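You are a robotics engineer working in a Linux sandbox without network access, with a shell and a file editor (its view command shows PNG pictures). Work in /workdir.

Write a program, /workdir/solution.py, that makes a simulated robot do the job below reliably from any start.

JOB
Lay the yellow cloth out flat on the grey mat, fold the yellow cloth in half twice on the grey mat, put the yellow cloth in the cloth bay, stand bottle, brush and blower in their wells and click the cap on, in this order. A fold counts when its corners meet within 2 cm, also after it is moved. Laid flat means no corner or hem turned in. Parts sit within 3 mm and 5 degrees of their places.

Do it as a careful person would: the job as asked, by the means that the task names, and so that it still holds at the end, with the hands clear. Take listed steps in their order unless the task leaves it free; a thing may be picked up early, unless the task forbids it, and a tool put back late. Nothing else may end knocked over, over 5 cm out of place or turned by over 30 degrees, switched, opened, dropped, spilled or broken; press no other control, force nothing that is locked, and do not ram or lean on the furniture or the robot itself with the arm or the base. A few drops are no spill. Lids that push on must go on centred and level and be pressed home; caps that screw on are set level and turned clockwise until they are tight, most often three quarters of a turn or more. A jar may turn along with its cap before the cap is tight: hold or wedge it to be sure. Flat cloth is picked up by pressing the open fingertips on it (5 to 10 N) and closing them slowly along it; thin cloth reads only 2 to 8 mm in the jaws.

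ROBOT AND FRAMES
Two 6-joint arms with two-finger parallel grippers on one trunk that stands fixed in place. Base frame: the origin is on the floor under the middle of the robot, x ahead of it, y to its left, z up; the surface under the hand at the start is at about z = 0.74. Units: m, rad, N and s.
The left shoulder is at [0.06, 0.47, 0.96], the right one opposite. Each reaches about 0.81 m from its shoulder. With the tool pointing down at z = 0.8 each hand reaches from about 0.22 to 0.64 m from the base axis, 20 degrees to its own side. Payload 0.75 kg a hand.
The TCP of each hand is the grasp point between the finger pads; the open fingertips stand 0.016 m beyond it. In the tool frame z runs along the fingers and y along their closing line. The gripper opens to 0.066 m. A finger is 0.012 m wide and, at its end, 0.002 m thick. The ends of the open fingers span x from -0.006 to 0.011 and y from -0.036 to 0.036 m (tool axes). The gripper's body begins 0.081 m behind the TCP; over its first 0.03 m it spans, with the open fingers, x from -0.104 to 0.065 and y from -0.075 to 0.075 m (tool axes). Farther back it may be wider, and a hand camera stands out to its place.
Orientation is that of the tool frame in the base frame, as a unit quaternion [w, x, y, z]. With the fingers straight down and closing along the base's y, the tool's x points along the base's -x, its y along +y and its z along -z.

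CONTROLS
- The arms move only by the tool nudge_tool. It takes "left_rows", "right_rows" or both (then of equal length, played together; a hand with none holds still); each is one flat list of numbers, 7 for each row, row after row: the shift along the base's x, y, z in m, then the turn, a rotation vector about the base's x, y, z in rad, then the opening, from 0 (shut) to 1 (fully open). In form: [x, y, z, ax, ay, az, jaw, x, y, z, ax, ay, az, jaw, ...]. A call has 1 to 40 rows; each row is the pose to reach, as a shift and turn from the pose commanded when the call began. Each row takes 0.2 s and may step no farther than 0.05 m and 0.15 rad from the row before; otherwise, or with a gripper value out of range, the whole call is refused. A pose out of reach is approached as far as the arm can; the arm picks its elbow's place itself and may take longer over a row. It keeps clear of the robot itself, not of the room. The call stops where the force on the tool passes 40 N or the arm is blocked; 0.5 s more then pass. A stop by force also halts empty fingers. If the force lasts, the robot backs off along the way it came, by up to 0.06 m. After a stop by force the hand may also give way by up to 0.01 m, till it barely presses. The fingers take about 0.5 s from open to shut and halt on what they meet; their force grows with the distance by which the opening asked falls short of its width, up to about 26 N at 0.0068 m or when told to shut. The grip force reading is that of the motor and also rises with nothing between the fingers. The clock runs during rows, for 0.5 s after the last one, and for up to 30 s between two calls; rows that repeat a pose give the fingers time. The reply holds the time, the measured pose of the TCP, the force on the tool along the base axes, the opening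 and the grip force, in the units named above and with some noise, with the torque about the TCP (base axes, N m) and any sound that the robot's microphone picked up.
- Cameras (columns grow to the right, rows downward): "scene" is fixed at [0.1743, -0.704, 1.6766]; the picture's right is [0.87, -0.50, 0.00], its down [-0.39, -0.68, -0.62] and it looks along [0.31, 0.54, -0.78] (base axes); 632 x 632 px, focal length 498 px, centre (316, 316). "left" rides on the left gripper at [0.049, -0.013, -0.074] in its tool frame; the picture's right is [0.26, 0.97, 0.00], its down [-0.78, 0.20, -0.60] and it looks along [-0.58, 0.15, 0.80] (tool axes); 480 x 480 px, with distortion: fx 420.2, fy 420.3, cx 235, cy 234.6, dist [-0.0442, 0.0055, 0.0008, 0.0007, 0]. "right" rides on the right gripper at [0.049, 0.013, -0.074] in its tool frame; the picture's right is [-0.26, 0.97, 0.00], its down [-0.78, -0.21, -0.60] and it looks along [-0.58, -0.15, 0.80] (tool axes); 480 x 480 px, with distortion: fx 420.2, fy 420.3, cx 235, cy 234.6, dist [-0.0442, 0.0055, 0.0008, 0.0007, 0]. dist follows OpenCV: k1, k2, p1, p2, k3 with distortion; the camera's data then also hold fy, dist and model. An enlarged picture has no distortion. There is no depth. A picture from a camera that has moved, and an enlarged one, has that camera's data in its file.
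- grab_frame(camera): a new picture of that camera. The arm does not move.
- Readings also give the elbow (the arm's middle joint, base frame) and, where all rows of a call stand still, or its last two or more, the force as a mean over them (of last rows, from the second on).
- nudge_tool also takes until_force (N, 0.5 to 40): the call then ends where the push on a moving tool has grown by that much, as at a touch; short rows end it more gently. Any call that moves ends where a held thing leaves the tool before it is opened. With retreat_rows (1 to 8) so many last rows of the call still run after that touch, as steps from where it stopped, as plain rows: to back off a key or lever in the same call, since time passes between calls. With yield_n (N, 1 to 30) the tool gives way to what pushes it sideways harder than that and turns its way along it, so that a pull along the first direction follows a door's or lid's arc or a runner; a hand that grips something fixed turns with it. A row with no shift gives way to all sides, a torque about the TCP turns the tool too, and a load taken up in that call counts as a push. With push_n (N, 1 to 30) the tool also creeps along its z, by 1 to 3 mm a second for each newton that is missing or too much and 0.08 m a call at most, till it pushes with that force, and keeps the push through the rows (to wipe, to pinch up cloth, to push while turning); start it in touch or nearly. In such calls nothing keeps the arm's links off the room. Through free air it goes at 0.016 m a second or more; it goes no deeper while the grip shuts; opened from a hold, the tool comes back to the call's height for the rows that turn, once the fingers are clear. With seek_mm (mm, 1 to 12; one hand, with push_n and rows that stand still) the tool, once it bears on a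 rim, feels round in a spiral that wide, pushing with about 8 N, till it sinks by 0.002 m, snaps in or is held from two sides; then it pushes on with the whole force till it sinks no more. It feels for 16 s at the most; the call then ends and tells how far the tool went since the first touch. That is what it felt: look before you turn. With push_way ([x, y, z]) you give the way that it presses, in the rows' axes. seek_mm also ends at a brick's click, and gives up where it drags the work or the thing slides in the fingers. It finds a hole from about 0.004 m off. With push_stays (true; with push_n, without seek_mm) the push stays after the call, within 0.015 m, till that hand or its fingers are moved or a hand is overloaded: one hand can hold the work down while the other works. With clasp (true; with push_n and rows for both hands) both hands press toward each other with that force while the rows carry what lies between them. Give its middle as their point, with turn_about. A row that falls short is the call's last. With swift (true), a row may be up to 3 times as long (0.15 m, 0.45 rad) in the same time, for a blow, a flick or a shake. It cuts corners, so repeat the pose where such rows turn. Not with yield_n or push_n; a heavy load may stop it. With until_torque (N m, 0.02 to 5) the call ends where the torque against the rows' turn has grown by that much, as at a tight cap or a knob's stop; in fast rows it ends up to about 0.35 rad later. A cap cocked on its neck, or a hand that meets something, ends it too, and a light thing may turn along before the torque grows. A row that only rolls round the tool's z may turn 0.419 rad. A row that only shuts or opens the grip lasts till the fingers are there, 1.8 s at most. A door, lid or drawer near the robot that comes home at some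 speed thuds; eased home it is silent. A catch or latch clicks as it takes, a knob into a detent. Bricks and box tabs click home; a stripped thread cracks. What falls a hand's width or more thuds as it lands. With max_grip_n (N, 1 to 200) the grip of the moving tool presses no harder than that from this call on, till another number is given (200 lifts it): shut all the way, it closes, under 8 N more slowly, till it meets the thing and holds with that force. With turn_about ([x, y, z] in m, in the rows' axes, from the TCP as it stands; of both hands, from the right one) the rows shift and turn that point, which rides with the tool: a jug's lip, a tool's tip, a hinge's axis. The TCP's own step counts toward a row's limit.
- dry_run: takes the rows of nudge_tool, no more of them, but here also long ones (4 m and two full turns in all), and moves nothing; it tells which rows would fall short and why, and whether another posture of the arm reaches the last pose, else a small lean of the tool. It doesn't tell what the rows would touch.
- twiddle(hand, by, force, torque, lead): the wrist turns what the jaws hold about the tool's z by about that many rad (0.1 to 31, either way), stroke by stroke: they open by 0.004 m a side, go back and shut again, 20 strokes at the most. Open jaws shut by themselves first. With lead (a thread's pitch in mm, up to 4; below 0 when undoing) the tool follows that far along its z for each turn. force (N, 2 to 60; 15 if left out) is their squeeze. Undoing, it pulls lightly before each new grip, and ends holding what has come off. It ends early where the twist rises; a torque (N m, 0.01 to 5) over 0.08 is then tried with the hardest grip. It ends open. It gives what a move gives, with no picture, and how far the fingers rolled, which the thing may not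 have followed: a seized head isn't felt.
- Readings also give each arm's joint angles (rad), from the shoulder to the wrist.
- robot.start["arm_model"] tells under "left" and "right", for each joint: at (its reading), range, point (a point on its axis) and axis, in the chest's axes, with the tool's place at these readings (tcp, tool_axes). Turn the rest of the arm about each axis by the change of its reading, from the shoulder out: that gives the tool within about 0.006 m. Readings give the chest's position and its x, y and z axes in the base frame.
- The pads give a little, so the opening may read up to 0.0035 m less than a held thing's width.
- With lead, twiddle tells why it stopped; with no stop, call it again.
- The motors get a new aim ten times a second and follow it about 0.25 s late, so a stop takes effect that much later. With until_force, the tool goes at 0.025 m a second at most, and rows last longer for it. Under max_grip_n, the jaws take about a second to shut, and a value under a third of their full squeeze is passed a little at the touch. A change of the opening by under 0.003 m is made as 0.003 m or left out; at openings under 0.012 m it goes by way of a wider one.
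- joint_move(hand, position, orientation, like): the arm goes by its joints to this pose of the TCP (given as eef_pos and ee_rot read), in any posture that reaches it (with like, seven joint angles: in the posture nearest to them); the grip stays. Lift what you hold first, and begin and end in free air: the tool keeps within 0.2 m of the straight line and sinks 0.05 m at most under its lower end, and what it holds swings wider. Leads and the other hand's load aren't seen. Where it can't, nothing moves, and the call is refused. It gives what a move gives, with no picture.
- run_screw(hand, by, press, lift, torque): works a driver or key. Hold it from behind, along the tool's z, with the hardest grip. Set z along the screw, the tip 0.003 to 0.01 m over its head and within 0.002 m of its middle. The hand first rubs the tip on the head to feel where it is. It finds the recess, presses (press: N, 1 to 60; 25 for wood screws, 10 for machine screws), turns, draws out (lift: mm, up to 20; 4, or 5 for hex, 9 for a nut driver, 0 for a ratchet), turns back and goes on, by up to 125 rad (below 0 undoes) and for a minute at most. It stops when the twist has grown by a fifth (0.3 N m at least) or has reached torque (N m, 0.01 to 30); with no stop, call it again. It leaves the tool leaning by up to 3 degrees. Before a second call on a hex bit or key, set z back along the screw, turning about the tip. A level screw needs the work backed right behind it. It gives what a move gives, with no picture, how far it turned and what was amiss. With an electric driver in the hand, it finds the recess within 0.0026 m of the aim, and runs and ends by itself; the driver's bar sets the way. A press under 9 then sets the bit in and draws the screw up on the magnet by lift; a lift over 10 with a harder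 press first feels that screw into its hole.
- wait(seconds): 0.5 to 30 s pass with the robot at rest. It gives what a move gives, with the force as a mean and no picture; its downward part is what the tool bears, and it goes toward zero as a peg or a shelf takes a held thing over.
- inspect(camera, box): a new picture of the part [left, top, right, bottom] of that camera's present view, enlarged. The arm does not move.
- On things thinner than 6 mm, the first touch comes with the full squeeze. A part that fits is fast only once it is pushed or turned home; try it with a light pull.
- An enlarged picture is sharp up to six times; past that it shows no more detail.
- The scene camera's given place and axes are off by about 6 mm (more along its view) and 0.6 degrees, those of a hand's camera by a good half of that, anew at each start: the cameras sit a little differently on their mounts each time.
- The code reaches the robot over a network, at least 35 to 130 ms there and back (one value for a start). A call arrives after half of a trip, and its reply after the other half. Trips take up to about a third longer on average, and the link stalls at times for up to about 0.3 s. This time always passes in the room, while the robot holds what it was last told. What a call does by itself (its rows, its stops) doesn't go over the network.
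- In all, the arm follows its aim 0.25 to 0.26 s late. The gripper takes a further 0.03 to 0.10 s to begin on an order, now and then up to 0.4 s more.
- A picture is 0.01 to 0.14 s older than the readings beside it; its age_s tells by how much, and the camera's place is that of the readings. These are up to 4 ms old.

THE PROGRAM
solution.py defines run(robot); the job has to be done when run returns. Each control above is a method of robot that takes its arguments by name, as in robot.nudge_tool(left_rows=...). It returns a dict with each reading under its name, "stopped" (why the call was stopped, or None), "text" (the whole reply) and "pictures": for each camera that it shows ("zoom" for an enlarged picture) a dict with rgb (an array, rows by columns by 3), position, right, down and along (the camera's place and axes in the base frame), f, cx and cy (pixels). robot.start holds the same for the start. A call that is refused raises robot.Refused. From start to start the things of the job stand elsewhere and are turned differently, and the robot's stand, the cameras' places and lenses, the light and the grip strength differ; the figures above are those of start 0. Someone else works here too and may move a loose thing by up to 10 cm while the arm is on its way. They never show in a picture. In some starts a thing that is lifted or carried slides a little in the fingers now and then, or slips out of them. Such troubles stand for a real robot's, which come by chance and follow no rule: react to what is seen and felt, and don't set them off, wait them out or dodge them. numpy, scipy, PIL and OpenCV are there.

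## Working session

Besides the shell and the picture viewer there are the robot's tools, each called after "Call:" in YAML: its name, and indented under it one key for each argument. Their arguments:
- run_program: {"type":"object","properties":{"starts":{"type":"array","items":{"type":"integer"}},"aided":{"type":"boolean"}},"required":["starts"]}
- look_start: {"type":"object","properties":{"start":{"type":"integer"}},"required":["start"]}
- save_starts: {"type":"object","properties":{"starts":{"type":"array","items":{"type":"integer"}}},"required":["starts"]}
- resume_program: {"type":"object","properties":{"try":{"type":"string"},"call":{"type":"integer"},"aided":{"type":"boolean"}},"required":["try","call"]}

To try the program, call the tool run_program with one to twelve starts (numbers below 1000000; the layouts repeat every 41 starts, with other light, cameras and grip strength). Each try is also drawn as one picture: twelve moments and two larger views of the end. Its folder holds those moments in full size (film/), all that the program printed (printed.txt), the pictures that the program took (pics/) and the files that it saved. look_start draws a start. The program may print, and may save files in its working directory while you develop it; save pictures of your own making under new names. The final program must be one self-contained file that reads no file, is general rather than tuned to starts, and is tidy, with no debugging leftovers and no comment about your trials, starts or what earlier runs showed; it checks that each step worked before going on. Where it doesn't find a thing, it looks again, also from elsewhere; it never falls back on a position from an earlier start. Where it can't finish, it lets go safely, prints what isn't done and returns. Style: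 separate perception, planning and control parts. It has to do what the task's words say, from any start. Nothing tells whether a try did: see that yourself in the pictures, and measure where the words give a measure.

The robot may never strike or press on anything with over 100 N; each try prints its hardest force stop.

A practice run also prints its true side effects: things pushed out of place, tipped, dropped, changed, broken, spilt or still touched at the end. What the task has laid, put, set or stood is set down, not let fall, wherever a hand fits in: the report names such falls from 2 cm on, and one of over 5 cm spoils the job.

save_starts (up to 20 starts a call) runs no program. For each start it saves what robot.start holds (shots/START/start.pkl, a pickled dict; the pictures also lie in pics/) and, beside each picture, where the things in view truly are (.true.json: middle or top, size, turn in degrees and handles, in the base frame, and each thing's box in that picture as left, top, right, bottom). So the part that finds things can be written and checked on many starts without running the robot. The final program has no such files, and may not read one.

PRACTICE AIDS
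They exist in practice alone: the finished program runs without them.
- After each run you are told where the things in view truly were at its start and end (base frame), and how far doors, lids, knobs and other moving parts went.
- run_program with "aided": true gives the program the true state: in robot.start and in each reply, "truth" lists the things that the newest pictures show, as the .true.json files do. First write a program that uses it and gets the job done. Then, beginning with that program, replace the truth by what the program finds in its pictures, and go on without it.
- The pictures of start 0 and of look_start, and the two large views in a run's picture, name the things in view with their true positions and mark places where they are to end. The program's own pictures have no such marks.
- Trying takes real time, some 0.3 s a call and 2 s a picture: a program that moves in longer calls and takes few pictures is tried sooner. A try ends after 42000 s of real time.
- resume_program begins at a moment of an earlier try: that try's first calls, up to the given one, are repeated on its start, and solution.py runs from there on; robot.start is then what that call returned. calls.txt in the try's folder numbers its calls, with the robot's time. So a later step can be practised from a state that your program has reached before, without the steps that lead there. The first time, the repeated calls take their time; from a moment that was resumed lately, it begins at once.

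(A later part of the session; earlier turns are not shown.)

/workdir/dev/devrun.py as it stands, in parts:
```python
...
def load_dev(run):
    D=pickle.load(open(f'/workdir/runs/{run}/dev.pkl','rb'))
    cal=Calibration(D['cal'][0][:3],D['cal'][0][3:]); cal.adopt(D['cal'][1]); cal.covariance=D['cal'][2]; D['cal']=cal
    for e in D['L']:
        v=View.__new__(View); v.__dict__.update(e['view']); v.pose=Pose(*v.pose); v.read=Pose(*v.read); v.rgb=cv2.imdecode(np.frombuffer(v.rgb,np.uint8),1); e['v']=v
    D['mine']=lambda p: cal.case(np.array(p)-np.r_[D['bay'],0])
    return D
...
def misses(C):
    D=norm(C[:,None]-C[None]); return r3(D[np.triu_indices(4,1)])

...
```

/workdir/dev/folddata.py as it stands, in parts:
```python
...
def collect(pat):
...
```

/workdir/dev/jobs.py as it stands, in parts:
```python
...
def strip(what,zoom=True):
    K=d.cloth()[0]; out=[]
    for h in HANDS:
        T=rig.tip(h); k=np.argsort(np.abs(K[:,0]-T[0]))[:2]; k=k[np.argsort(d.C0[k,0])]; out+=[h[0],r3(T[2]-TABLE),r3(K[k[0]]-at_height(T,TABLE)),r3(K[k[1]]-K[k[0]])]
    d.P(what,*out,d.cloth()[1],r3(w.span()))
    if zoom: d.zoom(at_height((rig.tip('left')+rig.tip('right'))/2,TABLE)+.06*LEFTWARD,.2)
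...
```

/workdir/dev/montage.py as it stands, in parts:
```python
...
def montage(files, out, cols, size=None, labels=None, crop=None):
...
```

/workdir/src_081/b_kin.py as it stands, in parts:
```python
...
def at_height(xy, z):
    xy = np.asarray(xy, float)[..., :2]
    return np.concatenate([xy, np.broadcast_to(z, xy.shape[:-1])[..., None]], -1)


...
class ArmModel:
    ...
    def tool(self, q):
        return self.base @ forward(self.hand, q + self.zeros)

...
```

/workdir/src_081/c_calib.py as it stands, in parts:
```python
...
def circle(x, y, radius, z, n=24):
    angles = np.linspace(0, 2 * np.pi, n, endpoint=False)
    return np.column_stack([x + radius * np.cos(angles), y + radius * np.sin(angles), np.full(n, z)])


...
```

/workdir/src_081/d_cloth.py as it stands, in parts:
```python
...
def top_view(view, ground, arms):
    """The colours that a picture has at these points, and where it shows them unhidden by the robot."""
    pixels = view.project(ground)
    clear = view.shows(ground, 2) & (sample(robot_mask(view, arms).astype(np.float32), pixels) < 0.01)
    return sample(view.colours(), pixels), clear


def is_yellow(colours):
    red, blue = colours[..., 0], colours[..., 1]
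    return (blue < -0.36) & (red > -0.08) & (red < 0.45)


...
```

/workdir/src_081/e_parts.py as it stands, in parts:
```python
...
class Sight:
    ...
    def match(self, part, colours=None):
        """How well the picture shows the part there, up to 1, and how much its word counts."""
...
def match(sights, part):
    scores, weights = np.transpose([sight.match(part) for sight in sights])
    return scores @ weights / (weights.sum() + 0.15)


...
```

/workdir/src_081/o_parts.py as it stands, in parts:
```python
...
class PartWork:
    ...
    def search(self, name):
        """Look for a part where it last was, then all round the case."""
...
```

```bash
cd /workdir/dev; cat > stowtab.py <<'EOF'
import sys,re,glob
for run in sys.argv[1:]:
    for p in sorted(glob.glob(f'/workdir/runs/{run}_start*/log.txt')):
        row=''
        for l in open(p):
            s=re.sub(r'^\[\d+ \d+\] +','',l.strip()).replace(', ',',')
            if s.startswith('F1 far/near'): row=p.split('/')[3].replace('start','')+' F1 '+''.join(re.findall(r'\[.*?\]',s)[:2])+' '+re.search(r'sheet (\S+)',s)[1]
            elif s.startswith('F2 max'): m=re.match(r'F2 max (\d+) near-far (\S+) sheet (\S+) \d+ excess (\S+)',s); row+=f' F2 {m[1]} {m[2]} {m[3]} e{m[4]}' if m else s
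            elif s.startswith('clamped square'): row+=' cl%.1f'%(1000*float(s.split()[2]))
            elif s.startswith('LAYERS released'): row+=' '+re.search(r'diag (\S+)',s)[1]+' '+re.search(r'\[\[.*\]\]',s)[0]
            elif s.startswith('BAY max'): print(row,'BAY',s.split()[2],'e'+(re.search(r'excess (\S+)',s) or '??')[1]); row=''
EOF
python stowtab.py 078 079 080 081; diff ../src_080/n_cloth.py ../src_081/n_cloth.py | grep -n "overhang\|plan_scoop\|drift\|jaw" | cut -c1-200
```

```text
078_208 F1 [-8,1,7][-10,-13,3] [314,157,321,155] F2 20 [-5,-1,5] [156,159,153,156] e17 cl4.0 0.93 [[-6,7,9],[-9,3,8],[-10,-8,4]] BAY 16 e7
078_212 F1 [1,4,1][2,3,13] [319,165,322,148] F2 24 [2,-5,14] [158,169,167,153] e16 cl5.4 0.82 [[-3,-1,1],[-4,-6,13],[-2,-7,6]] BAY 15 e8
078_214 F1 [-9,22,-4][-6,13,5] [326,164,312,147] F2 36 [-7,19,2] [168,181,147,155] e28 cl5.3 0.80 [[4,20,-2],[-1,28,4],[13,22,-2]] BAY 29 e17
078_215 F1 [1,0,2][-1,10,0] [317,163,319,150] F2 20 [0,15,4] [162,181,160,157] e28 cl4.2 0.81 [[-3,-3,0],[4,6,5],[11,3,2]] BAY 15 e18
078_219 F1 [-3,5,13][-4,4,7] [316,155,326,151] F2 20 [-4,10,5] [159,167,156,147] e18 cl5.5 0.70 [[-4,1,1],[-3,-1,9],[4,-2,4]] BAY 10 e6
078_222 F1 [0,6,2][2,14,11] [317,155,321,153] F2 23 [5,-3,16] [154,158,162,153] e14 cl5.3 0.78 [[2,-1,2],[1,-11,9],[14,-8,17]] BAY 24 e8
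078_231 F1 [-5,4,3][-8,-12,6] [318,166,318,147] F2 26 [-1,10,1] [158,177,163,153] e24 cl5.6 0.64 [[-7,4,2],[-1,22,3],[0,-8,3]] BAY 30 e18
078_242 F1 [2,5,2][2,15,7] [317,166,314,149] F2 16 [-2,1,5] [159,178,164,146] e25 cl6.1 0.78 [[0,-1,1],[-7,-4,8],[0,1,3]] BAY 11 e6
079_214 F1 [1,6,1][3,2,2] [315,153,320,150] F2 18 [-1,1,16] [161,170,165,150] e17 cl4.2 0.85 [[-4,-3,1],[-6,-9,16],[0,-4,12]] BAY 19 e5
079_217 F1 [7,2,3][6,18,5] [317,165,327,148] F2 21 [-1,-6,3] [160,169,159,154] e16 cl3.8 0.81 [[-2,-7,0],[-9,-10,3],[-3,-8,1]] BAY 13 e9
079_222 F1 [3,11,-6][12,12,15] [313,153,323,159] F2 31 [-18,0,6] [152,162,162,151] e17 cl4.2 0.78 [[0,-4,4],[-16,-4,12],[-23,11,2]] BAY 28 e13
079_226 F1 [1,5,2][-2,3,9] [314,166,320,144] F2 17 [-1,1,10] [161,163,149,155] e20 cl6.3 0.78 [[-4,1,-1],[-2,1,16],[1,-2,1]] BAY 17 e7
079_242 F1 [3,1,3][0,13,2] [318,167,318,145] F2 18 [-2,-1,5] [160,173,164,152] e20 cl3.5 0.78 [[-2,-4,2],[-6,-4,6],[-3,-3,3]] BAY 9 e6
079_246 F1 [0,22,1][2,12,0] [320,165,322,146] F2 27 [6,7,13] [158,179,161,154] e26 cl3.5 0.91 [[-4,-7,-2],[-3,-16,7],[2,-14,15]] BAY 20 e13
079_252 F1 [-6,23,2][-1,14,4] [318,166,318,149] F2 38 [-2,18,8] [160,186,160,160] e33 cl4.3 0.68 [[9,21,1],[3,27,6],[19,27,10]] BAY 35 e18
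079_259 F1 [18,18,10][5,14,10] [313,162,331,148] F2 26 [6,0,11] [161,170,167,155] e17 cl4.7 0.89 [[20,-6,4],[12,-8,10],[14,-11,6]] BAY 21 e10
079_274 F1 [1,-2,13][0,17,5] [312,160,321,147] F2 21 [-3,9,7] [160,182,165,154] e29 cl5.2 0.82 [[-1,-1,4],[-5,-3,14],[5,5,6]] BAY 15 e11
079_284 F1 [4,18,9][1,12,5] [313,170,328,142] F2 46 [9,27,7] [164,187,162,155] e34 cl4.5 0.81 [[18,-4,0],[32,10,8],[38,8,-1]] BAY 39 e29
080_295 F1 [-6,10,4][-9,-12,5] [311,161,325,151] F2 21 [-3,8,2] [174,175,143,153] e22 cl6.8 0.85 [[-4,3,1],[1,6,3],[-8,-7,2]] BAY 17 e12
080_298 F1 [-3,7,0][-4,-6,0] [318,165,319,149] F2 21 [-7,11,10] [166,186,158,145] e33 cl6.5 0.75 [[-6,3,2],[-2,4,15],[2,-3,6]] BAY 16 e6
080_311 F1 [-10,0,2][-10,-25,5] [319,157,319,156] F2 29 [3,-2,7] [158,170,153,154] e17 cl6.5 0.97 [[-9,7,1],[-6,5,9],[-11,-32,-1]] BAY 39 e24
080_314 F1 [-3,1,3][-2,6,5] [317,164,320,148] F2 11 [-2,5,4] [158,176,164,153] e23 cl6.5 0.78 [[-3,-1,2],[-4,5,7],[2,2,4]] BAY 9 e7
080_320 F1 [-5,1,0][-5,3,3] [317,156,324,153] F2 17 [0,9,9] [154,177,164,152] e24 cl5.9 0.75 [[-7,-2,-1],[-3,1,7],[3,-3,3]] BAY 11 e7
080_323 F1 [-7,0,2][-4,-13,2] [318,162,322,152] F2 15 [1,5,9] [180,176,147,155] e25 cl6.7 0.89 [[-10,-4,-3],[-13,-11,5],[-10,-18,2]] BAY 21 e22
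080_327 F1 [2,24,0][-1,26,0] [314,150,319,153] F2 40 [6,-4,17] [146,163,173,156] e18 cl8.3 1.11 [[2,-6,2],[-27,-41,0],[0,-22,7]] BAY 49 e10
081_329 F1 [-3,7,2][-2,7,7] [320,154,319,152] F2 15 [-6,3,4] [172,183,148,149] e30 cl4.5 0.79 [[-1,2,2],[-9,-9,2],[-3,-14,0]] BAY 17 e16
081_333 F1 [5,-1,3][1,5,3] [323,142,319,155] F2 18 [-7,6,12] [175,170,155,150] e20 cl3.4 0.89 [[-5,-14,-1],[-19,-26,4],[-16,-25,1]] BAY 33 e27
081_335 F1 [-1,3,2][0,4,10] [319,167,316,150] F2 26 [-8,0,11] [165,173,146,153] e20 cl7.4 1.00 [[-2,0,2],[-20,-1,23],[-2,1,3]] BAY 30 e6
081_340 F1 [-24,57,11][-16,52,-1] [323,154,322,149] F2 74 [-9,14,10] [157,179,152,150] e26 cl7.4 0.88 [[-5,14,8],[-53,-19,7],[0,11,14]] BAY 61 e7
081_342 F1 [-1,3,3][-1,3,3] [319,163,319,150] F2 11 [4,7,3] [161,168,157,155] e15 cl4.1 0.77 [[-6,-2,1],[-3,-5,6],[1,-4,4]] BAY 9 e5
081_344 F1 [-11,10,-2][-7,-4,8] [320,155,321,151] F2 23 [-9,9,7] [155,159,154,154] e14 cl6.2 0.85 [[-4,11,0],[-9,20,6],[-6,12,7]] BAY 23 e8
081_349 F1 [0,5,1][2,-2,8] [318,156,318,150] F2 16 [-2,5,11] [158,176,162,152] e23 cl5.3 0.72 [[-1,-1,1],[-5,0,11],[1,-5,7]] BAY 12 e6
081_350 F1 [-1,3,4][2,-5,21] [318,156,317,151] F2 19 [-10,4,5] [155,176,159,149] e23 cl6.2 0.88 [[-1,0,1],[-7,-2,13],[-3,-1,2]] BAY 15 e7
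081_352 F1 [3,-2,8][2,6,9] [318,149,318,152] F2 22 [-1,-4,11] [157,167,163,150] e14 cl3.5 0.92 [[-7,-5,5],[-16,-9,14],[-9,-11,11]] BAY 23 e16
081_357 F1 [-1,0,4][-3,2,6] [315,154,320,152] F2 13 [-2,3,5] [160,164,157,155] e11 cl7.8 0.92 [[-2,-3,1],[-8,-2,12],[-1,-4,2]] BAY 15 e6
081_358 F1 [0,5,1][-4,5,1] [318,159,318,145] F2 17 [-8,8,6] [159,172,157,151] e19 cl4.6 0.87 [[1,-3,1],[-5,4,10],[-1,2,8]] BAY 12 e13
081_362 F1 [-2,10,2][-4,3,6] [326,148,313,154] F2 15 [4,7,4] [174,182,147,145] e29 cl3.4 0.98 [[-6,-9,-3],[-11,-27,2],[-7,-30,-2]] BAY 30 e25
57:<         drift = {"left": -0.002, "right": 0.0055}  # of a pinch, ahead
59:>         drift = {"left": 0.0018, "right": 0.0055}  # of a pinch, ahead
65:<             scoop = plan_scoop(self.room, "left", corner + 0.029 * way, -across, way, 0.03 + spare, 0.014 + spare)
67:>             scoop = plan_scoop(self.room, "left", (0.15, 0.0, 0.3, -0.15, -0.3), corner + 0.029 * way, -across, way, 0.03 + spare, 0.014 + spare)
69:<         overhang = 0.024 * way + (0.01 + left.depth / 2) * across  # of the held corners beyond the left fingertips, in the end
71:>         overhang = 0.024 * way + (0.012 + left.depth / 2) * across  # of the held corners beyond the left fingertips, in the end
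77:<             scoop = plan_scoop(self.room, "right", corner, inward, np.cross(inward, UP), 0.048, 0.034)
79:>             scoop = plan_scoop(self.room, "right", (0.15, 0.3, 0.45, 0.6), corner, inward, np.cross(inward, UP), 0.048, 0.034)
```

```bash
cd /workdir/dev; cat seq.py; ls ../runs/081_start362/pics | wc -l; python seq.py /tmp/a.png 5 380 081_362:300:385:z 2>&1 | tail -3
```

```text
"""python seq.py out RUN from to cols size"""
import sys; sys.path.insert(0,'/workdir/dev')
from devrun import *
T=[]
for a in sys.argv[4:]:
    run,lo,hi=a.split(':')[:3]; cams=(a.split(':')+['lrs'])[3]; D=load_dev(run.replace('_','_start'))
    T+=[(e['v'].rgb,f"{run} {e['clock']:.0f} {e['v'].camera}") for e in D['L'] if float(lo)<=e['clock']<=float(hi) and e['v'].camera[0] in cams]
montage([t[0] for t in T],sys.argv[1],int(sys.argv[2]),int(sys.argv[3]),[t[1] for t in T]); print(len(T))
388
  File "/workdir/dev/montage.py", line 7, in montage
    w=max(i.width for i in ims);h=max(i.height for i in ims)
ValueError: max() iterable argument is empty
```

```bash
cd /workdir/dev; cat t_fold.py; cat folddata.py; cat t_fold2.py
```

```text
from folddata import *
S=collect('07[89]')+collect('080')
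def rect(s,v,z,cell=.001):
    sh=s['sh']; a,b=np.meshgrid(np.arange(sh.sides[0]/2+.025,-sh.sides[0]/2-.025,-cell),np.arange(.1,-.1,-cell),indexing='ij')
    G=at_height(sh.centre+a[...,None]*sh.ahead+b[...,None]*sh.across,z); col,clear=top_view(v,G,s['cal'].arm)
    g=col[...,2]; m=np.median(g[is_yellow(col)&clear]); img=np.clip(200+(g-m)*220,0,255).astype(np.uint8); img=np.dstack([img]*3).copy(); img[~is_yellow(col)]//=np.array([3,3,1],np.uint8)
    for k,c in enumerate(np.r_[s['e']['far'],s['e']['near']]):
        p=s['C'][c]-sh.centre; cv2.circle(img,(int((.1-p@sh.across)/cell),int((sh.sides[0]/2+.025-p@sh.ahead)/cell)),2,[(255,0,0),(255,128,0),(0,200,0),(0,255,255)][k],-1)
    return img
T=[];N=[];seen={}
for s in S:
    xy=max(misses(s['C']*[1,1,0]))
    if s['stage']==2: seen[s['run']]=(xy,max(misses(s['C'])))
    if s['stage']==3:
        for v in s['V']:
            T.append(rect(s,v,BAY_FLOOR+.008)); N.append('%s mat %d/%d bay %d/%d e%d'%(s['run'][1:],*seen[s['run']],xy,max(misses(s['C'])),1000*s['sh'].excess(.155,.153)))
print(len(T)); montage(T,'/tmp/a.png',7,280,N)
T=[];N=[]
for s in S:
    if s['stage']==1:
        K=s['C']; sh=s['sh']; R=np.array([sh.ahead,sh.across]).T
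        v=[v for v in s['V'] if v.camera=='right'][0]; T.append(rect(s,v,TABLE+.004)); N.append('%s '%(s['run'][1:])+' '.join('%d,%d'%tuple(1000*(K[p[1]]-K[p[0]])@R) for p in (s['e']['far'],s['e']['near'])))
T=[cv2.copyMakeBorder(t,0,0,0,0,0) for t in T]
W=np.zeros((3*385,12*165,3),np.uint8)
for k,(t,n) in enumerate(zip(T,N)):
    t=t[:370,:165]; W[k//12*385+14:k//12*385+14+t.shape[0],k%12*165:k%12*165+165]=t; cv2.putText(W,n,(k%12*165,k//12*385+11),0,.4,(255,255,0))
cv2.imwrite('/tmp/b.png',W[...,::-1])
"""collect the pictures of the fold checks"""
import sys; sys.path.insert(0,'/workdir/dev')
from devrun import *
def collect(pat):
    out=[]
    for f in sorted(glob.glob(f'/workdir/runs/{pat}_start*/dev.pkl')):
        run=f.split('/')[-2]; D=load_dev(run); last=None
        for e in D['events']:
            if e['kind']=='outline' and e['stage']=='st' and D['cal'].case.inv()(e['centre'])[1]<.1 and last: e=dict(e,kind='fold',stage=3,far=last['far'],near=last['near'])
            if e['kind']!='fold': continue
            last=e
            V=[l['v'] for l in D['L'] if e['n']-(1 if e['stage']<3 else 0)<=l['n']<=e['n']]
            Z=[l['v'] for l in D['L'] if e['n']<l['n']<=e['n']+3 and l['v'].focal[0]>1000]
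            o=Outline.__new__(Outline); o.points,o.known=e['points'],e['known']; o.centre=o.points.mean(0)
            out.append(dict(run=run.replace('_start','_'),e=e,V=V,Z=Z,cal=D['cal'],o=o,sh=Sheet(o),stage=e['stage'],C=e['C']))
    return out
if __name__=='__main__':
    S=collect('07[89]')+collect('080'); pickle.dump(S,open('/tmp/folds.pkl','wb')); print(len(S))
from folddata import *
S=collect('07[89]')+collect('080'); R={}
for s in S:
    sh=s['sh']; M=np.array([sh.ahead,sh.across,UP]).T; K=s['C'][np.r_[s['e']['far'],s['e']['near']]]@M*1000
    r=R.setdefault(s['run'],{})
    if s['stage']==1: r[1]=np.r_[(K[1]-K[0])[:2],(K[3]-K[2])[:2]]
    else: r.setdefault(s['stage'],(K-K[0]))
A=[]
for run,r in R.items():
    if 3 not in r: continue
    f=lambda K:' '.join('%3d,%3d,%2d'%tuple(k) for k in K[[1,3,2]])
    print(run,'F1 far %3d,%3d near %3d,%3d'%tuple(r[1]),'| mat',f(r[2]),'| bay',f(r[3]))
    A.append(np.r_[r[1],r[2][[1,3,2]].ravel(),r[3][[1,3,2]].ravel()])
A=np.array(A); m=np.median(A,0); print(m.round()); print((1.48*np.median(np.abs(A-m),0)).round())
```

```bash
cd /workdir/dev; cat > t_fold3.py <<'EOF'
from folddata import *
S=collect('081')+collect('080')
def rect(s,v,z,cell=.0007):
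    sh=s['sh']; a,b=np.meshgrid(np.arange(.11,-.11,-cell),np.arange(.11,-.11,-cell),indexing='ij')
    G=at_height(sh.centre+a[...,None]*sh.ahead+b[...,None]*sh.across,z); col,clear=top_view(v,G,s['cal'].arm)
    g=col[...,2]; m=np.median(g[is_yellow(col)&clear]); img=np.clip(200+(g-m)*220,0,255).astype(np.uint8); img=np.dstack([img]*3).copy(); img[~is_yellow(col)]//=np.array([3,3,1],np.uint8)
    for k,c in enumerate(np.r_[s['e']['far'],s['e']['near']]):
        p=s['C'][c]-sh.centre; cv2.circle(img,(int((.11-p@sh.across)/cell),int((.11-p@sh.ahead)/cell)),3,[(255,0,0),(255,128,0),(0,200,0),(0,255,255)][k],-1)
    return img
T=[];N=[]
for run in sys.argv[1:]:
    ss=[s for s in S if s['run']==run]
    s2=[s for s in ss if s['stage']==2][0]; s3=[s for s in ss if s['stage']==3][0]
    for v in s2['V'][:2]: T.append(rect(s2,v,TABLE+.008)); N.append('%s mat %s %d'%(run,v.camera,max(misses(s2['C']))))
    T.append(rect(s3,s3['V'][0],BAY_FLOOR+.008)); N.append('%s bay %d'%(run,max(misses(s3['C']))))
montage(T,'/tmp/a.png',6,315,N)
EOF
python t_fold3.py 081_333 081_362 081_329 080_323 081_342 081_357 081_352 081_335
```

```text
(no output)
```

View /tmp/a.png

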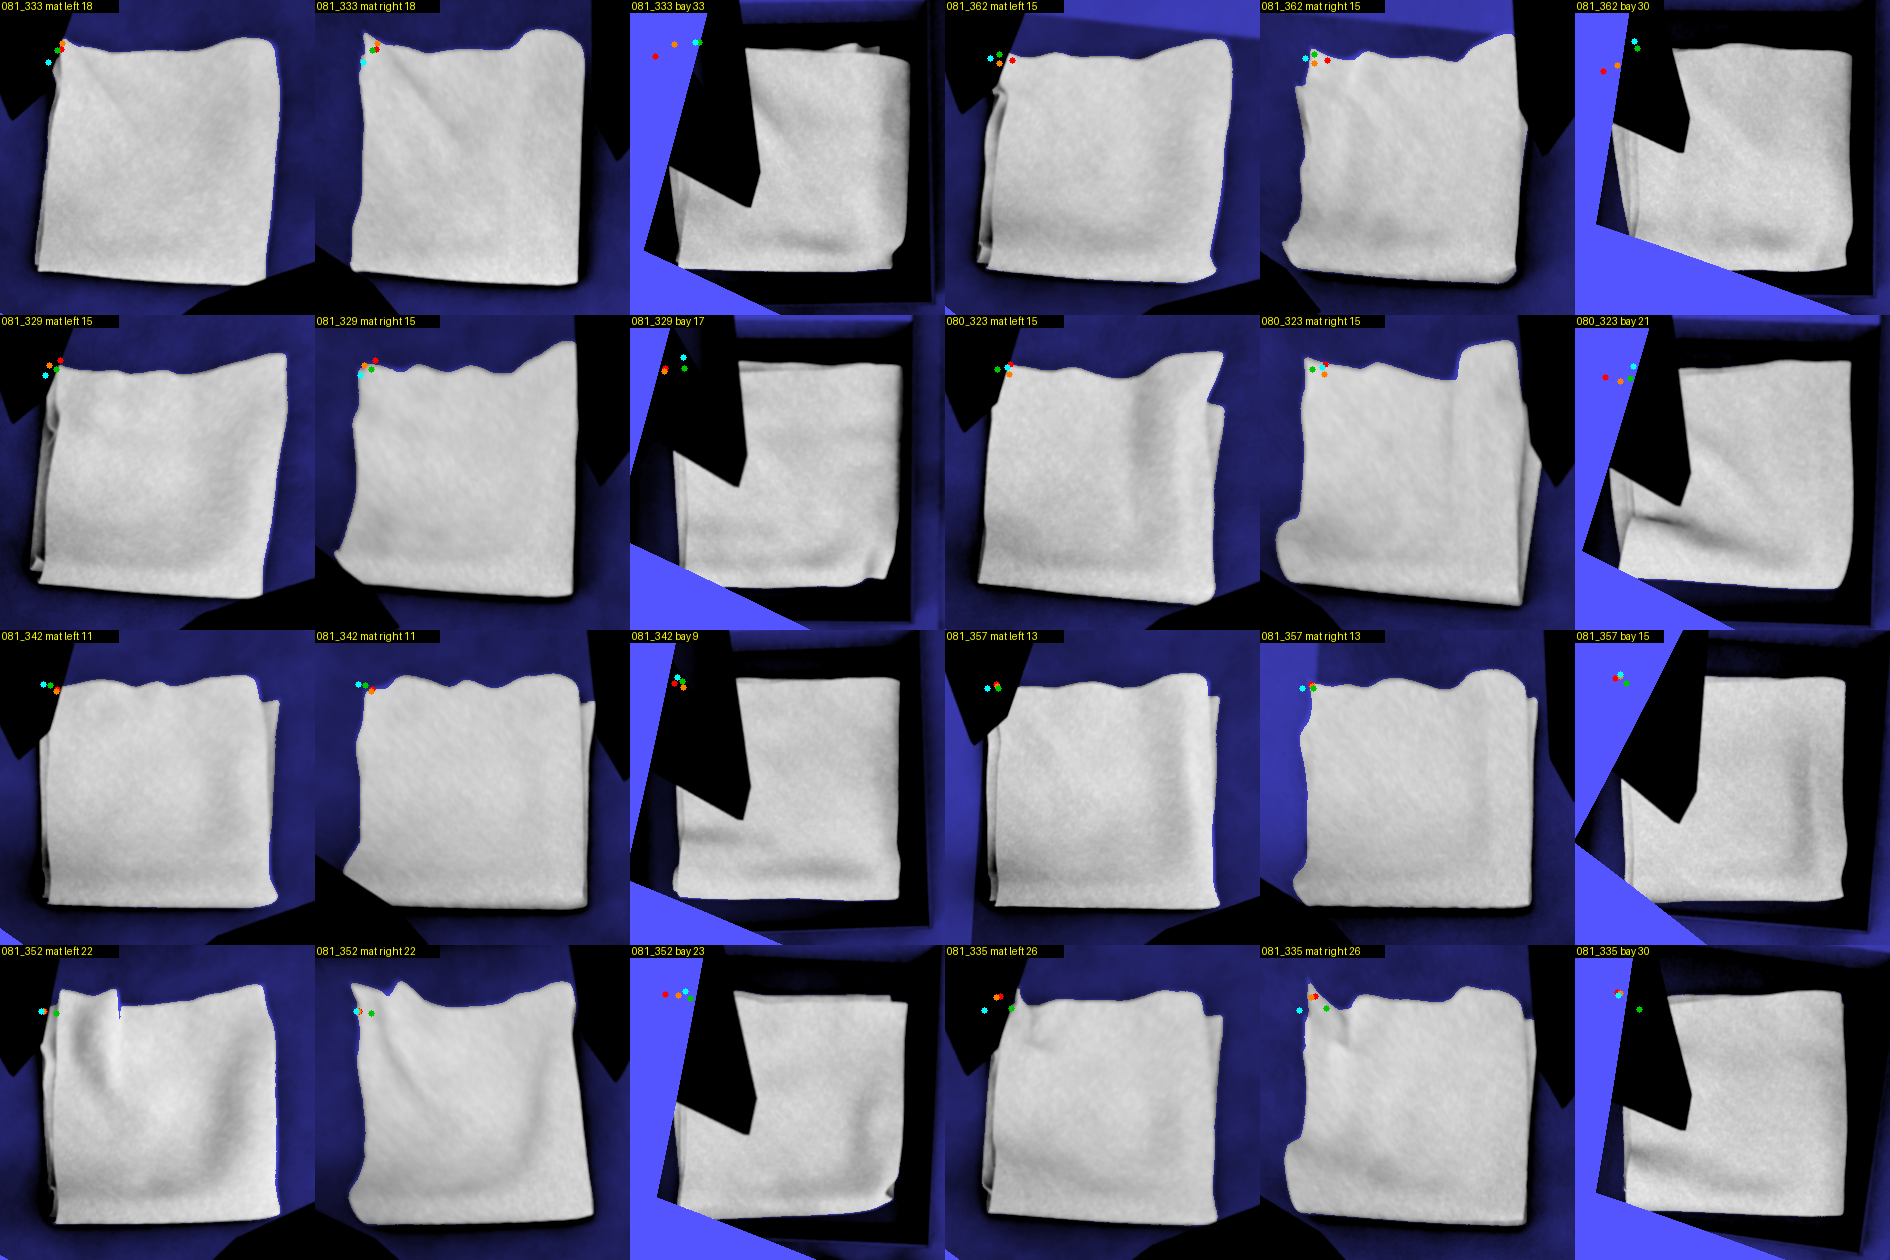

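```bash
cd /workdir/dev; cat ../src/d_cloth.py | sed -n 95,175p; python - <<'EOF'
from folddata import *
D=load_dev('081_start362'); print(D.keys()); print({e['kind'] for e in D['events']}); print(D['L'][0].keys())
import pickle
c=pickle.load(open('/workdir/runs/081_start362/calls.pkl','rb')); print(type(c),len(c)); print(c[180] if isinstance(c,list) else None)
EOF
```

```text
        cells = max(contours, key=len)[:, 0, ::-1]
        rim = ndimage.gaussian_filter1d(cells.astype(float), 0.8, axis=0, mode="wrap")
        lengths = np.r_[0, np.cumsum(norm(np.diff(np.vstack([rim, rim[:1]]), axis=0)))]
        rim = resample(np.vstack([rim, rim[:1]]), np.interp(np.arange(0, lengths[-1], 1.0), lengths, np.arange(len(lengths))))
        self.known = ~ndimage.binary_dilation(~seen, iterations=3)[tuple(np.round(rim).astype(int).T)]
        self.points = at_height(self.CORNER + self.CELL * rim, TABLE)
        self.angles = [self.inner_angles(reach) for reach in (0.012, 0.03, 0.07)]
        self.tips = self.find_tips()

    def inner_angles(self, reach):
        steps = int(round(reach / self.CELL))
        back, on = (unit(np.roll(self.points, s, 0) - self.points) for s in (steps, -steps))
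        return np.arctan2(np.cross(on, back)[:, 2], (on * back).sum(1)) % (2 * np.pi), back, on

    def tip_at(self, index):
        _, back, on = self.angles[1]
        return Tip(index, self.points[index], -unit(back[index] + on[index]), [angles[0][index] for angles in self.angles])

    def find_tips(self):
        near, middle, _ = (angles[0] for angles in self.angles)
        turn = near + 0.5 * middle
        clear = ndimage.minimum_filter1d(self.known, 7, mode="wrap")
        peaks = (turn == ndimage.minimum_filter1d(turn, 17, mode="wrap")) & (near < 2.55) & (middle < 2.6) & clear
        return [self.tip_at(index) for index in np.flatnonzero(peaks)]

    def tip_near(self, point):
        """The best tip near a point, or else the nearest place on the outline."""
        near = [tip for tip in self.tips if norm(tip.point - at_height(point, TABLE)) < 0.04]
        return max(near, key=lambda tip: tip.score) if near else self.tip_at(norm(self.points - point).argmin())

    def tip_towards(self, way):
        return self.tip_near(self.points[(self.points @ way).argmax()])

    def inner(self, margin):
        """The points of the cloth that lie at least this far inside its outline."""
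        return at_height(self.CORNER + self.CELL * np.argwhere(ndimage.distance_transform_edt(self.mask) * self.CELL > margin), TABLE)

    def gaps(self):
        """The middle of each stretch of the outline that no picture showed, the longest first."""
        labels, count = ndimage.label(~self.known)
        stretches = sorted((self.points[labels == k + 1] for k in range(count)), key=len, reverse=True)
        return [stretch.mean(0) for stretch in stretches if len(stretch) > 4]

    def offset(self, point, outward, reach=0.02):
        """How far outside of a point the outline runs, over `reach` to each side of it; None if it is not seen there."""
        offsets = (self.points[self.known] - point if self.found else np.zeros((0, 3))) @ np.column_stack([outward, np.cross(UP, outward)])
        near = (np.abs(offsets) < [0.028, reach]).all(1)
        return np.median(offsets[near, 0]) if near.sum() > 0.5 * reach / self.CELL else None

    def corner(self, guess, a, b):
        """Where the edges that face the directions a and b meet, near a guess; None if they are not seen there."""
        offsets = [self.offset(guess - 0.03 * other, outward) for outward, other in ((a, b), (b, a))]
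        return None if None in offsets else guess + offsets[0] * a + offsets[1] * b

    def bluntness(self, corner):
        """The sharpest angle near a corner; None if it is not all seen. A turned-in corner leaves two blunt ones."""
        near = norm(self.points - corner) < 0.024 if self.found else np.zeros(0, bool)
        return self.inner_angles(0.005)[0][near].min() if near.sum() > 20 and self.known[near].all() else None

    def between(self, a, b):
        """The outline from tip a to tip b, counter-clockwise."""
        return np.roll(self.points, -a.index, 0)[:(b.index - a.index) % len(self.points) + 1]


class Sheet:
    """Four straight edges fitted to an outline. Corners: near right, far right, far left, near left."""

    def __init__(self, outline):
        points = outline.points[outline.known]
        box = at_height(cv2.boxPoints(cv2.minAreaRect(points[:, :2].astype(np.float32))), TABLE)
        corners = box[np.argsort([bearing(corner - box.mean(0)) for corner in box])]
        for _ in range(3):
            starts, ways = corners, unit(np.roll(corners, -1, 0) - corners)
            offsets = np.einsum("nkj,kj->nk", points[:, None] - starts, np.cross(ways, UP))
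            owner, lines = np.abs(offsets).argmin(1), []
            for k in range(4):
                side = points[owner == k] if (owner == k).sum() > 5 else np.roll(corners, -k, 0)[:2]
                vx, vy, x, y = cv2.fitLine((side[:, :2] * 1000).astype(np.float32), cv2.DIST_HUBER, 1.5, 0.01, 0.001)[:, 0]
                lines.append(np.cross([x / 1000, y / 1000, 1], [vx, vy, 0]))
            meetings = np.cross(np.roll(lines, 1, 0), lines)
            if np.abs(meetings[:, 2]).min() > 0.5:
dict_keys(['L', 'cal', 'bay', 'events', 'leaflet', 'mine'])
{'ears', 'fold', 'outline'}
dict_keys(['stage', 'n', 'clock', 'truth', 'view', 'v'])
<class 'list'> 421
{'n': 260, 'k': {'right_rows': [0.0, 0.0, 0.0, 0.0, 0.0, 0.0, 0.25, 0.0, 0.0, 0.0, 0.0, 0.0, 0.0, 0.5], 'left_rows': [0.0, 0.0, 0.0, 0.0, 0.0, 0.0, 0.25, 0.0, 0.0, 0.0, 0.0, 0.0, 0.0, 0.5]}, 'r': {'stopped': None, 'clock': 456.3, 'left_eef_pos': [0.2609, 0.131, 0.7565], 'left_ee_rot': [0.037, 0.404, 0.914, 0.026], 'left_wrist_force': [-5.5, 9.0, 3.0], 'left_mean force': [-5.14, 8.35, 3.27], 'left_torque': [-0.2, -0.15, -0.11], 'left_opening': 0.0327, 'left_grasp_force': 0.0, 'left_joint angles': [1.079, 0.524, 0.0, 1.946, -0.143, 0.651, 0.36], 'left_elbow': [0.155, 0.292, 1.19], 'right_eef_pos': [0.26, -0.1741, 0.7643], 'right_ee_rot': [-0.026, 0.56, 0.828, -0.023], 'right_wrist_force': [-5.0, -6.6, 3.7], 'right_mean force': [-5.18, -6.31, 3.43], 'right_torque': [0.12, -0.16, 0.06], 'right_opening': 0.0334, 'right_grasp_force': 0.1, 'right_joint angles': [0.948, 0.456, 0.0, 2.04, 0.079, 0.695, 2.075], 'right_elbow': [0.168, -0.319, 1.2029], "left joints allow a turn about the tool's z of": [3.316, -2.618], "right joints allow a turn about the tool's z of": [0.873, -5.061]}}
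```

```bash
cd /workdir/dev; cat > f2hands.py <<'EOF'
from folddata import *
import re
S=sum((collect(p) for p in sys.argv[1:]),[])
runs={}
for s in S: runs.setdefault(s['run'],[]).append(s)
for run,ss in runs.items():
    st=[s['stage'] for s in ss]
    if 3 not in st: continue
    k=st.index(3); s3=ss[k]; s2=ss[k-1]; s1=[s for s in ss[:k] if s['stage']==1][-1]
    folder='/workdir/runs/'+run.replace('_','_start'); calls=pickle.load(open(folder+'/calls.pkl','rb')); cal=s1['cal']
    sh=s1['sh']; R=np.array([sh.ahead,sh.across]).T; O=sh.corners[2]
    def tips(n):
        c=[c for c in calls if c['n']<=n and 'left_joint angles' in c['r']][-1]['r']
        return [cal.arm[h].tool(np.array(c[h+'_joint angles']))(TIP) for h in HANDS]
    ns={}
    for l in open(folder+'/log.txt'):
        m=re.match(r'\[(\d+) (\d+)\] +(clamped: |down|meet)(.*)',l)
        if m and s1['e']['n']<int(m[1])<s2['e']['n']: ns[m[3]]=(int(m[1]),m[4])
    f=lambda p:'%4d,%4d'%tuple(np.round((p-O)@R*1000))
    L,Rr=tips(ns['down'][0])
    K=s3['C'][np.r_[s3['e']['far'],s3['e']['near']]]; 
    print(run,'strip',f(sh.corners[0]),f(sh.corners[1]),f(sh.corners[3]),'| down L',f(L),'R',f(Rr),'z%d'%(1000*(Rr[2]-TABLE)),'| F2',*[f(c) for c in s2['sh'].corners],'bay',max(misses(K)))
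EOF
python f2hands.py 078 079 080 081
```

```text
Traceback (most recent call last):
  File "/workdir/dev/f2hands.py", line 20, in <module>
    L,Rr=tips(ns['down'][0])
         ~~~~^^^^^^^^^^^^^^^
  File "/workdir/dev/f2hands.py", line 13, in tips
    c=[c for c in calls if c['n']<=n and 'left_joint angles' in c['r']][-1]['r']
                           ~^^^^^
KeyError: 'n'
```

```bash
cd /workdir/dev; python - <<'EOF'
import pickle
c=pickle.load(open('/workdir/runs/081_start362/calls.pkl','rb')); print([ (i,list(x.keys())) for i,x in enumerate(c) if 'n' not in x][:5])
EOF
sed -i "s/if c\['n'\]<=n and/if c.get('n',1e9)<=n and/" f2hands.py; python f2hands.py 078 079 080 081
```

```text
[(0, ['k', 'r'])]Traceback (most recent call last):
  File "/workdir/dev/f2hands.py", line 20, in <module>
    L,Rr=tips(ns['down'][0])
         ~~~~^^^^^^^^^^^^^^^
  File "/workdir/dev/f2hands.py", line 14, in tips
    return [cal.arm[h].tool(np.array(c[h+'_joint angles']))(TIP) for h in HANDS]
            ~~~~~~~~~~~~~~~^^^^^^^^^^^^^^^^^^^^^^^^^^^^^^^^
  File "/workdir/src/b_kin.py", line 179, in tool
    return self.base @ forward(self.hand, q + self.zeros)
                                          ~~^~~~~~~~~~~~
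ValueError: operands could not be broadcast together with shapes (7,) (6,) 
```

```bash
cd /workdir/dev; cat ../src/m_control.py
```

```text
# ======================================================================================================
# Control: moving the arms and taking pictures
# ======================================================================================================
class Rig:
    """The robot. It follows paths of joint readings, with each joint's aim led by its sag and friction."""
    ROW_TIME, ROW_SHIFT, ROW_TURN, CALL_ROWS = 0.2, 0.048, 0.145, 40
    LEAD = 0.9  # the share of a joint's friction by which its aim leads it

    def __init__(self, robot):
        self.robot = robot
        self.calibration = self.room = None
        self.slack = {hand: np.zeros(6) for hand in HANDS}  # where each aim lies within its joint's friction, -1 to 1
        self.load = {hand: None for hand in HANDS}
        self.sounds = []
        self.read(robot.start)
        self.jaw = {hand: float(np.clip(self.opening[hand] / JAW_SPAN, 0, 1)) for hand in HANDS}

    def read(self, reply):
        self.reply, self.clock = reply, reply["clock"]
        self.listen(reply)
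        self.joints = {hand: read_joints(hand, reply) for hand in HANDS}
        if "commanded pose is now the measured one" in (reply.get("stopped") or ""):
            self.slack = {hand: -np.divide(*servo_lead(hand, self.joints[hand])) / self.LEAD for hand in HANDS}
        self.opening = {hand: reply[hand + "_opening"] for hand in HANDS}
        self.force = {hand: np.array(reply.get(hand + "_mean force", reply[hand + "_wrist_force"])) for hand in HANDS}

    def listen(self, reply):
        if reply.get("heard"):
            self.sounds.append(str(reply["heard"]))

    def arm(self, hand):
        return self.calibration.arm[hand] if self.calibration else ArmModel(hand, np.zeros(18))

    def tool(self, hand):
        return self.arm(hand).tool(self.joints[hand])

    def tip(self, hand):
        return self.tool(hand)(TIP)

    def view(self, camera, picture):
        view = View(camera, picture, self.joints, self.opening)
        if self.calibration:
            view.pose = self.calibration.camera_pose(view)
        return view

    def look(self, camera, box=None):
        if box is None:
            reply = self.robot.grab_frame(camera=camera)
        else:
            reply = self.robot.inspect(camera=camera, box=[int(round(edge)) for edge in box])
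        self.listen(reply)
        return self.view(camera, next(iter(reply["pictures"].values())))

    def magnify(self, view, point):
        """An enlarged picture of a point that the camera's last picture shows."""
        middle = np.clip(view.project(point), 40, view.size - 41)
        return self.look(view.camera, [*(middle - 40), *(middle + 40)])

    def wait(self, seconds):
        self.read(self.robot.wait(seconds=seconds))

    def bend(self, hand):
        """Take an arm out of its fully stretched posture, in which the tool cannot be steered: raise it, then let the forearm down."""
        for step in ([0, -0.45, 0, 0, 0, 0], [0, 0.06, 0.6, 0, -0.25, 0]):
            q = self.joints[hand] + step
            pose, angles = forward(hand, q), q * [SIDE[hand], 1, 1, SIDE[hand], 1, SIDE[hand]]
            self.read(self.robot.joint_move(hand=hand, position=pose.p.tolist(), like=np.insert(angles, 2, 0).tolist(),
                                            orientation=np.roll(Rotation.from_matrix(pose.r).as_quat(), 1).tolist()))

    def aim(self, hand, q):
        sag, friction = servo_lead(hand, q)
        return q + sag + self.LEAD * friction * self.slack[hand]

    def timed(self, paths, speed):
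        """The paths at one point a row, eased in and out."""
        costs = []
        for hand, path in paths.items():
            poses = [forward(hand, q) for q in path]
            gaps = np.array([a.gap(b) for a, b in zip(poses, poses[1:])])
            costs += [gaps[:, 0] / speed, gaps[:, 1] / min(0.65, 8 * speed), np.abs(np.diff(path, axis=0)).max(1) / 0.9]
        clock = np.r_[0, np.cumsum(np.max(costs, 0) / self.ROW_TIME + 1e-6)]
        ramp = 2.5 if speed > 0.06 else 1.0
        for count in range(1, 2000):
            pace = np.minimum(1, np.minimum(np.arange(count) + 1, count - np.arange(count)) / ramp)
            if pace.sum() >= clock[-1]:
                break
        places = np.interp(np.cumsum(pace) / pace.sum() * clock[-1], clock, np.arange(len(clock)))
        return {hand: resample(path, places) for hand, path in paths.items()}

    def play(self, tracks, jaws=None, **options):
        """Send the hands through joint readings, one a row. `jaws`: an opening for each row, by hand."""
        count = len(next(iter(tracks.values())))
        aims = {}
        for hand, track in tracks.items():
            last = self.joints[hand]
            aims[hand] = [np.r_[self.aim(hand, last), self.jaw[hand]]]
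            for q, jaw in zip(track, (jaws or {}).get(hand, [self.jaw[hand]] * count)):
                self.slack[hand] = np.clip(self.slack[hand] + (q - last) / 0.0012, -1, 1)
                aims[hand].append(np.r_[self.aim(hand, q), jaw])
                last = q
        places = [0.0]
        for k in range(count):
            gaps = np.array([forward(hand, rows[k]).gap(forward(hand, rows[k + 1])) for hand, rows in aims.items()])
            pieces = int((gaps / [self.ROW_SHIFT, self.ROW_TURN]).max()) + 1
            places += list(k + np.arange(1, pieces + 1) / pieces)
        aims = {hand: resample(rows, places) for hand, rows in aims.items()}
        for first in range(0, len(places) - 1, self.CALL_ROWS):
            rows = {}
            for hand, part in aims.items():
                origin = forward(hand, part[first])
                rows[hand] = [(pose.p - origin.p, rot_log(pose.r @ origin.r.T), row[6])
                              for row in part[first + 1:first + 1 + self.CALL_ROWS] for pose in [forward(hand, row)]]
            if self.send(rows, **options):
                break
        return self.reply["stopped"]

    def send(self, rows, **options):
        """One call with rows of (shift, turn, opening) by hand. Gives why it was stopped, or None."""
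        flat = {hand + "_rows": [float(v) for shift, turn, jaw in part for v in (*shift, *turn, np.clip(jaw, 0, 1))]
                for hand, part in rows.items()}
        try:
            self.read(self.robot.nudge_tool(**flat, **options))
        except self.robot.Refused as refusal:
            raise Failed(f"a move was refused: {refusal}") from refusal
        for hand, part in rows.items():
            self.jaw[hand] = float(part[-1][2])
        return self.reply["stopped"]

    def follow(self, paths, speed=0.2, hold=0, jaws=None, **options):
        """Follow paths together; `jaws` are openings taken up on the way."""
        tracks = {hand: np.vstack([track] + [track[-1]] * hold) for hand, track in self.timed(stretch_paths(paths), speed).items()}
        rows = {hand: [jaw] * len(tracks[hand]) for hand, jaw in (jaws or {}).items()}
        return self.play(tracks, rows, **options)

    def glide(self, poses, speed=0.15, **options):
        """Move along straight lines. `poses`: for each hand a list of the same length."""
        last, counts = {hand: self.tool(hand) for hand in poses}, []
        for stage in zip(*poses.values()):
            counts.append(max(steps_between(last[hand], pose) for hand, pose in zip(poses, stage)))
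            last = dict(zip(poses, stage))
        paths = {hand: straight_path(self.arm(hand), self.joints[hand], way, counts) for hand, way in poses.items()}
        if any(path is None for path in paths.values()):
            raise Failed("a pose is out of reach")
        return self.follow(paths, speed, **options)

    def shift(self, shifts, speed, jaws=None):
        """Shift each hand by the first of its shifts that it can reach; failing that, as far as the arm gets."""
        poses = {hand: next(([pose] for by in options for pose in [self.tool(hand).shifted(by)]
                             if straight_path(self.arm(hand), self.joints[hand], [pose]) is not None), None)
                 for hand, options in shifts.items()}
        try:
            if None not in poses.values():
                return self.glide(poses, speed, jaws=jaws)
        except Failed:
            pass
        return self.send({hand: [(t * options[0], LEVEL, (jaws or self.jaw)[hand]) for t in np.linspace(0.2, 1, 5)]
                          for hand, options in shifts.items()})

    def withdraw(self, hands, by=0.055):
        """Draw the hands back along their fingers, and towards their shoulders if reach demands it."""
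        self.shift({hand: [by * (share * unit(at_height(SHOULDER[hand] - tool.p, 0)) - tool.r[:, 2]) for share in np.arange(0, 1.6, 0.2)]
                    for hand in hands for tool in [self.tool(hand)]}, 0.08)

    def route(self, goals):
        """Stages of paths to the goals: both hands at once if they pass each other, else one after the other."""
        choices = [tee(free_paths(self.room, hand, self.joints[hand], goal, self.opening[hand], self.load[hand]), 1)[0]
                   for hand, goal in goals.items()]
        least = min(0.02, self.room.arms_apart(self.joints) - 0.003, self.room.arms_apart({**self.joints, **goals}) - 0.003)
        for count in (1, None):
            for paths in product(*(islice(copy(choice), count) for choice in choices)):
                paths = dict(zip(goals, paths))
                for groups in ([list(goals)], [[hand] for hand in goals], [[hand] for hand in reversed(goals)]):
                    joints, stages, gap = dict(self.joints), [], np.inf
                    for group in groups:
                        stages.append(stretch_paths({hand: paths[hand] for hand in group}))
                        for step in zip(*stages[-1].values()):
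                            joints.update(zip(group, step))
                            gap = min(gap, self.room.arms_apart(joints))
                    if gap >= least:
                        return stages
        return None

    def travel(self, goals, speed=0.22, jaws=None, **options):
        """Go to joint readings by a free way, if need be by way of the resting poses."""
        if not goals:
            return
        if any(goal is None for goal in goals.values()):
            raise Failed("a pose is out of reach")
        stages = self.route(goals)
        for hand in goals:
            detour = None if stages else self.route({hand: resting_joints(self.room, hand)})
            if detour:
                self.follow(detour[0], speed)
                stages = self.route(goals)
        if not stages:
            raise Failed("the arms have no free way")
        for stage in stages:
            if self.follow(stage, speed, jaws={hand: jaw for hand, jaw in (jaws or {}).items() if hand in stage}, **options):
                raise Failed("an arm was stopped on its way: " + self.reply["stopped"])

    def settle(self, poses, within=0.001, tries=4):
        """Correct the hands' poses in free air until they are there."""
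        for _ in range(tries):
            goals = {hand: self.arm(hand).joints(pose, self.joints[hand]) for hand, pose in poses.items()
                     if np.dot(self.tool(hand).gap(pose), [1, 0.06]) > within}
            goals = {hand: np.array([q, q]) for hand, q in goals.items() if q is not None}
            if not goals:
                break
            self.play(goals)

    def grip(self, jaws, rows=1, **options):
        """Bring the jaws to these openings, evenly over so many rows, with the arms still."""
        return self.send({hand: [(np.zeros(3), np.zeros(3), value) for value in np.linspace(self.jaw[hand], jaw, rows + 1)[1:]]
                          for hand, jaw in jaws.items()}, **options)

    def sight(self, targets, distance, **how):
        """Pictures of a target from each named hand."""
        goals = {}
        for hand, target in targets.items():
            others = {**self.joints, **goals} if goals or len(targets) == 1 else None
            goal = plan_view(self.room, hand, target, distance, others, load=self.load[hand], **how)
            if goal is not None:
                goals[hand] = goal
        return self.look_from(goals)

    def look_from(self, goals):
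        """Take the hands to these joint readings, and a picture from each."""
        self.travel(goals, hold=1, jaws={hand: 1.0 for hand in goals if self.load[hand] is None})
        return [self.learn(hand) for hand in goals]

    def learn(self, hand):
        """A picture from a hand. As long as the case is untouched, it also improves the calibration."""
        view = self.look(hand)
        if self.room.pushed_case is None:
            self.calibration.add(view)
        return view

    def rest(self, *hands):
        self.travel({hand: resting_joints(self.room, hand) for hand in hands})
```

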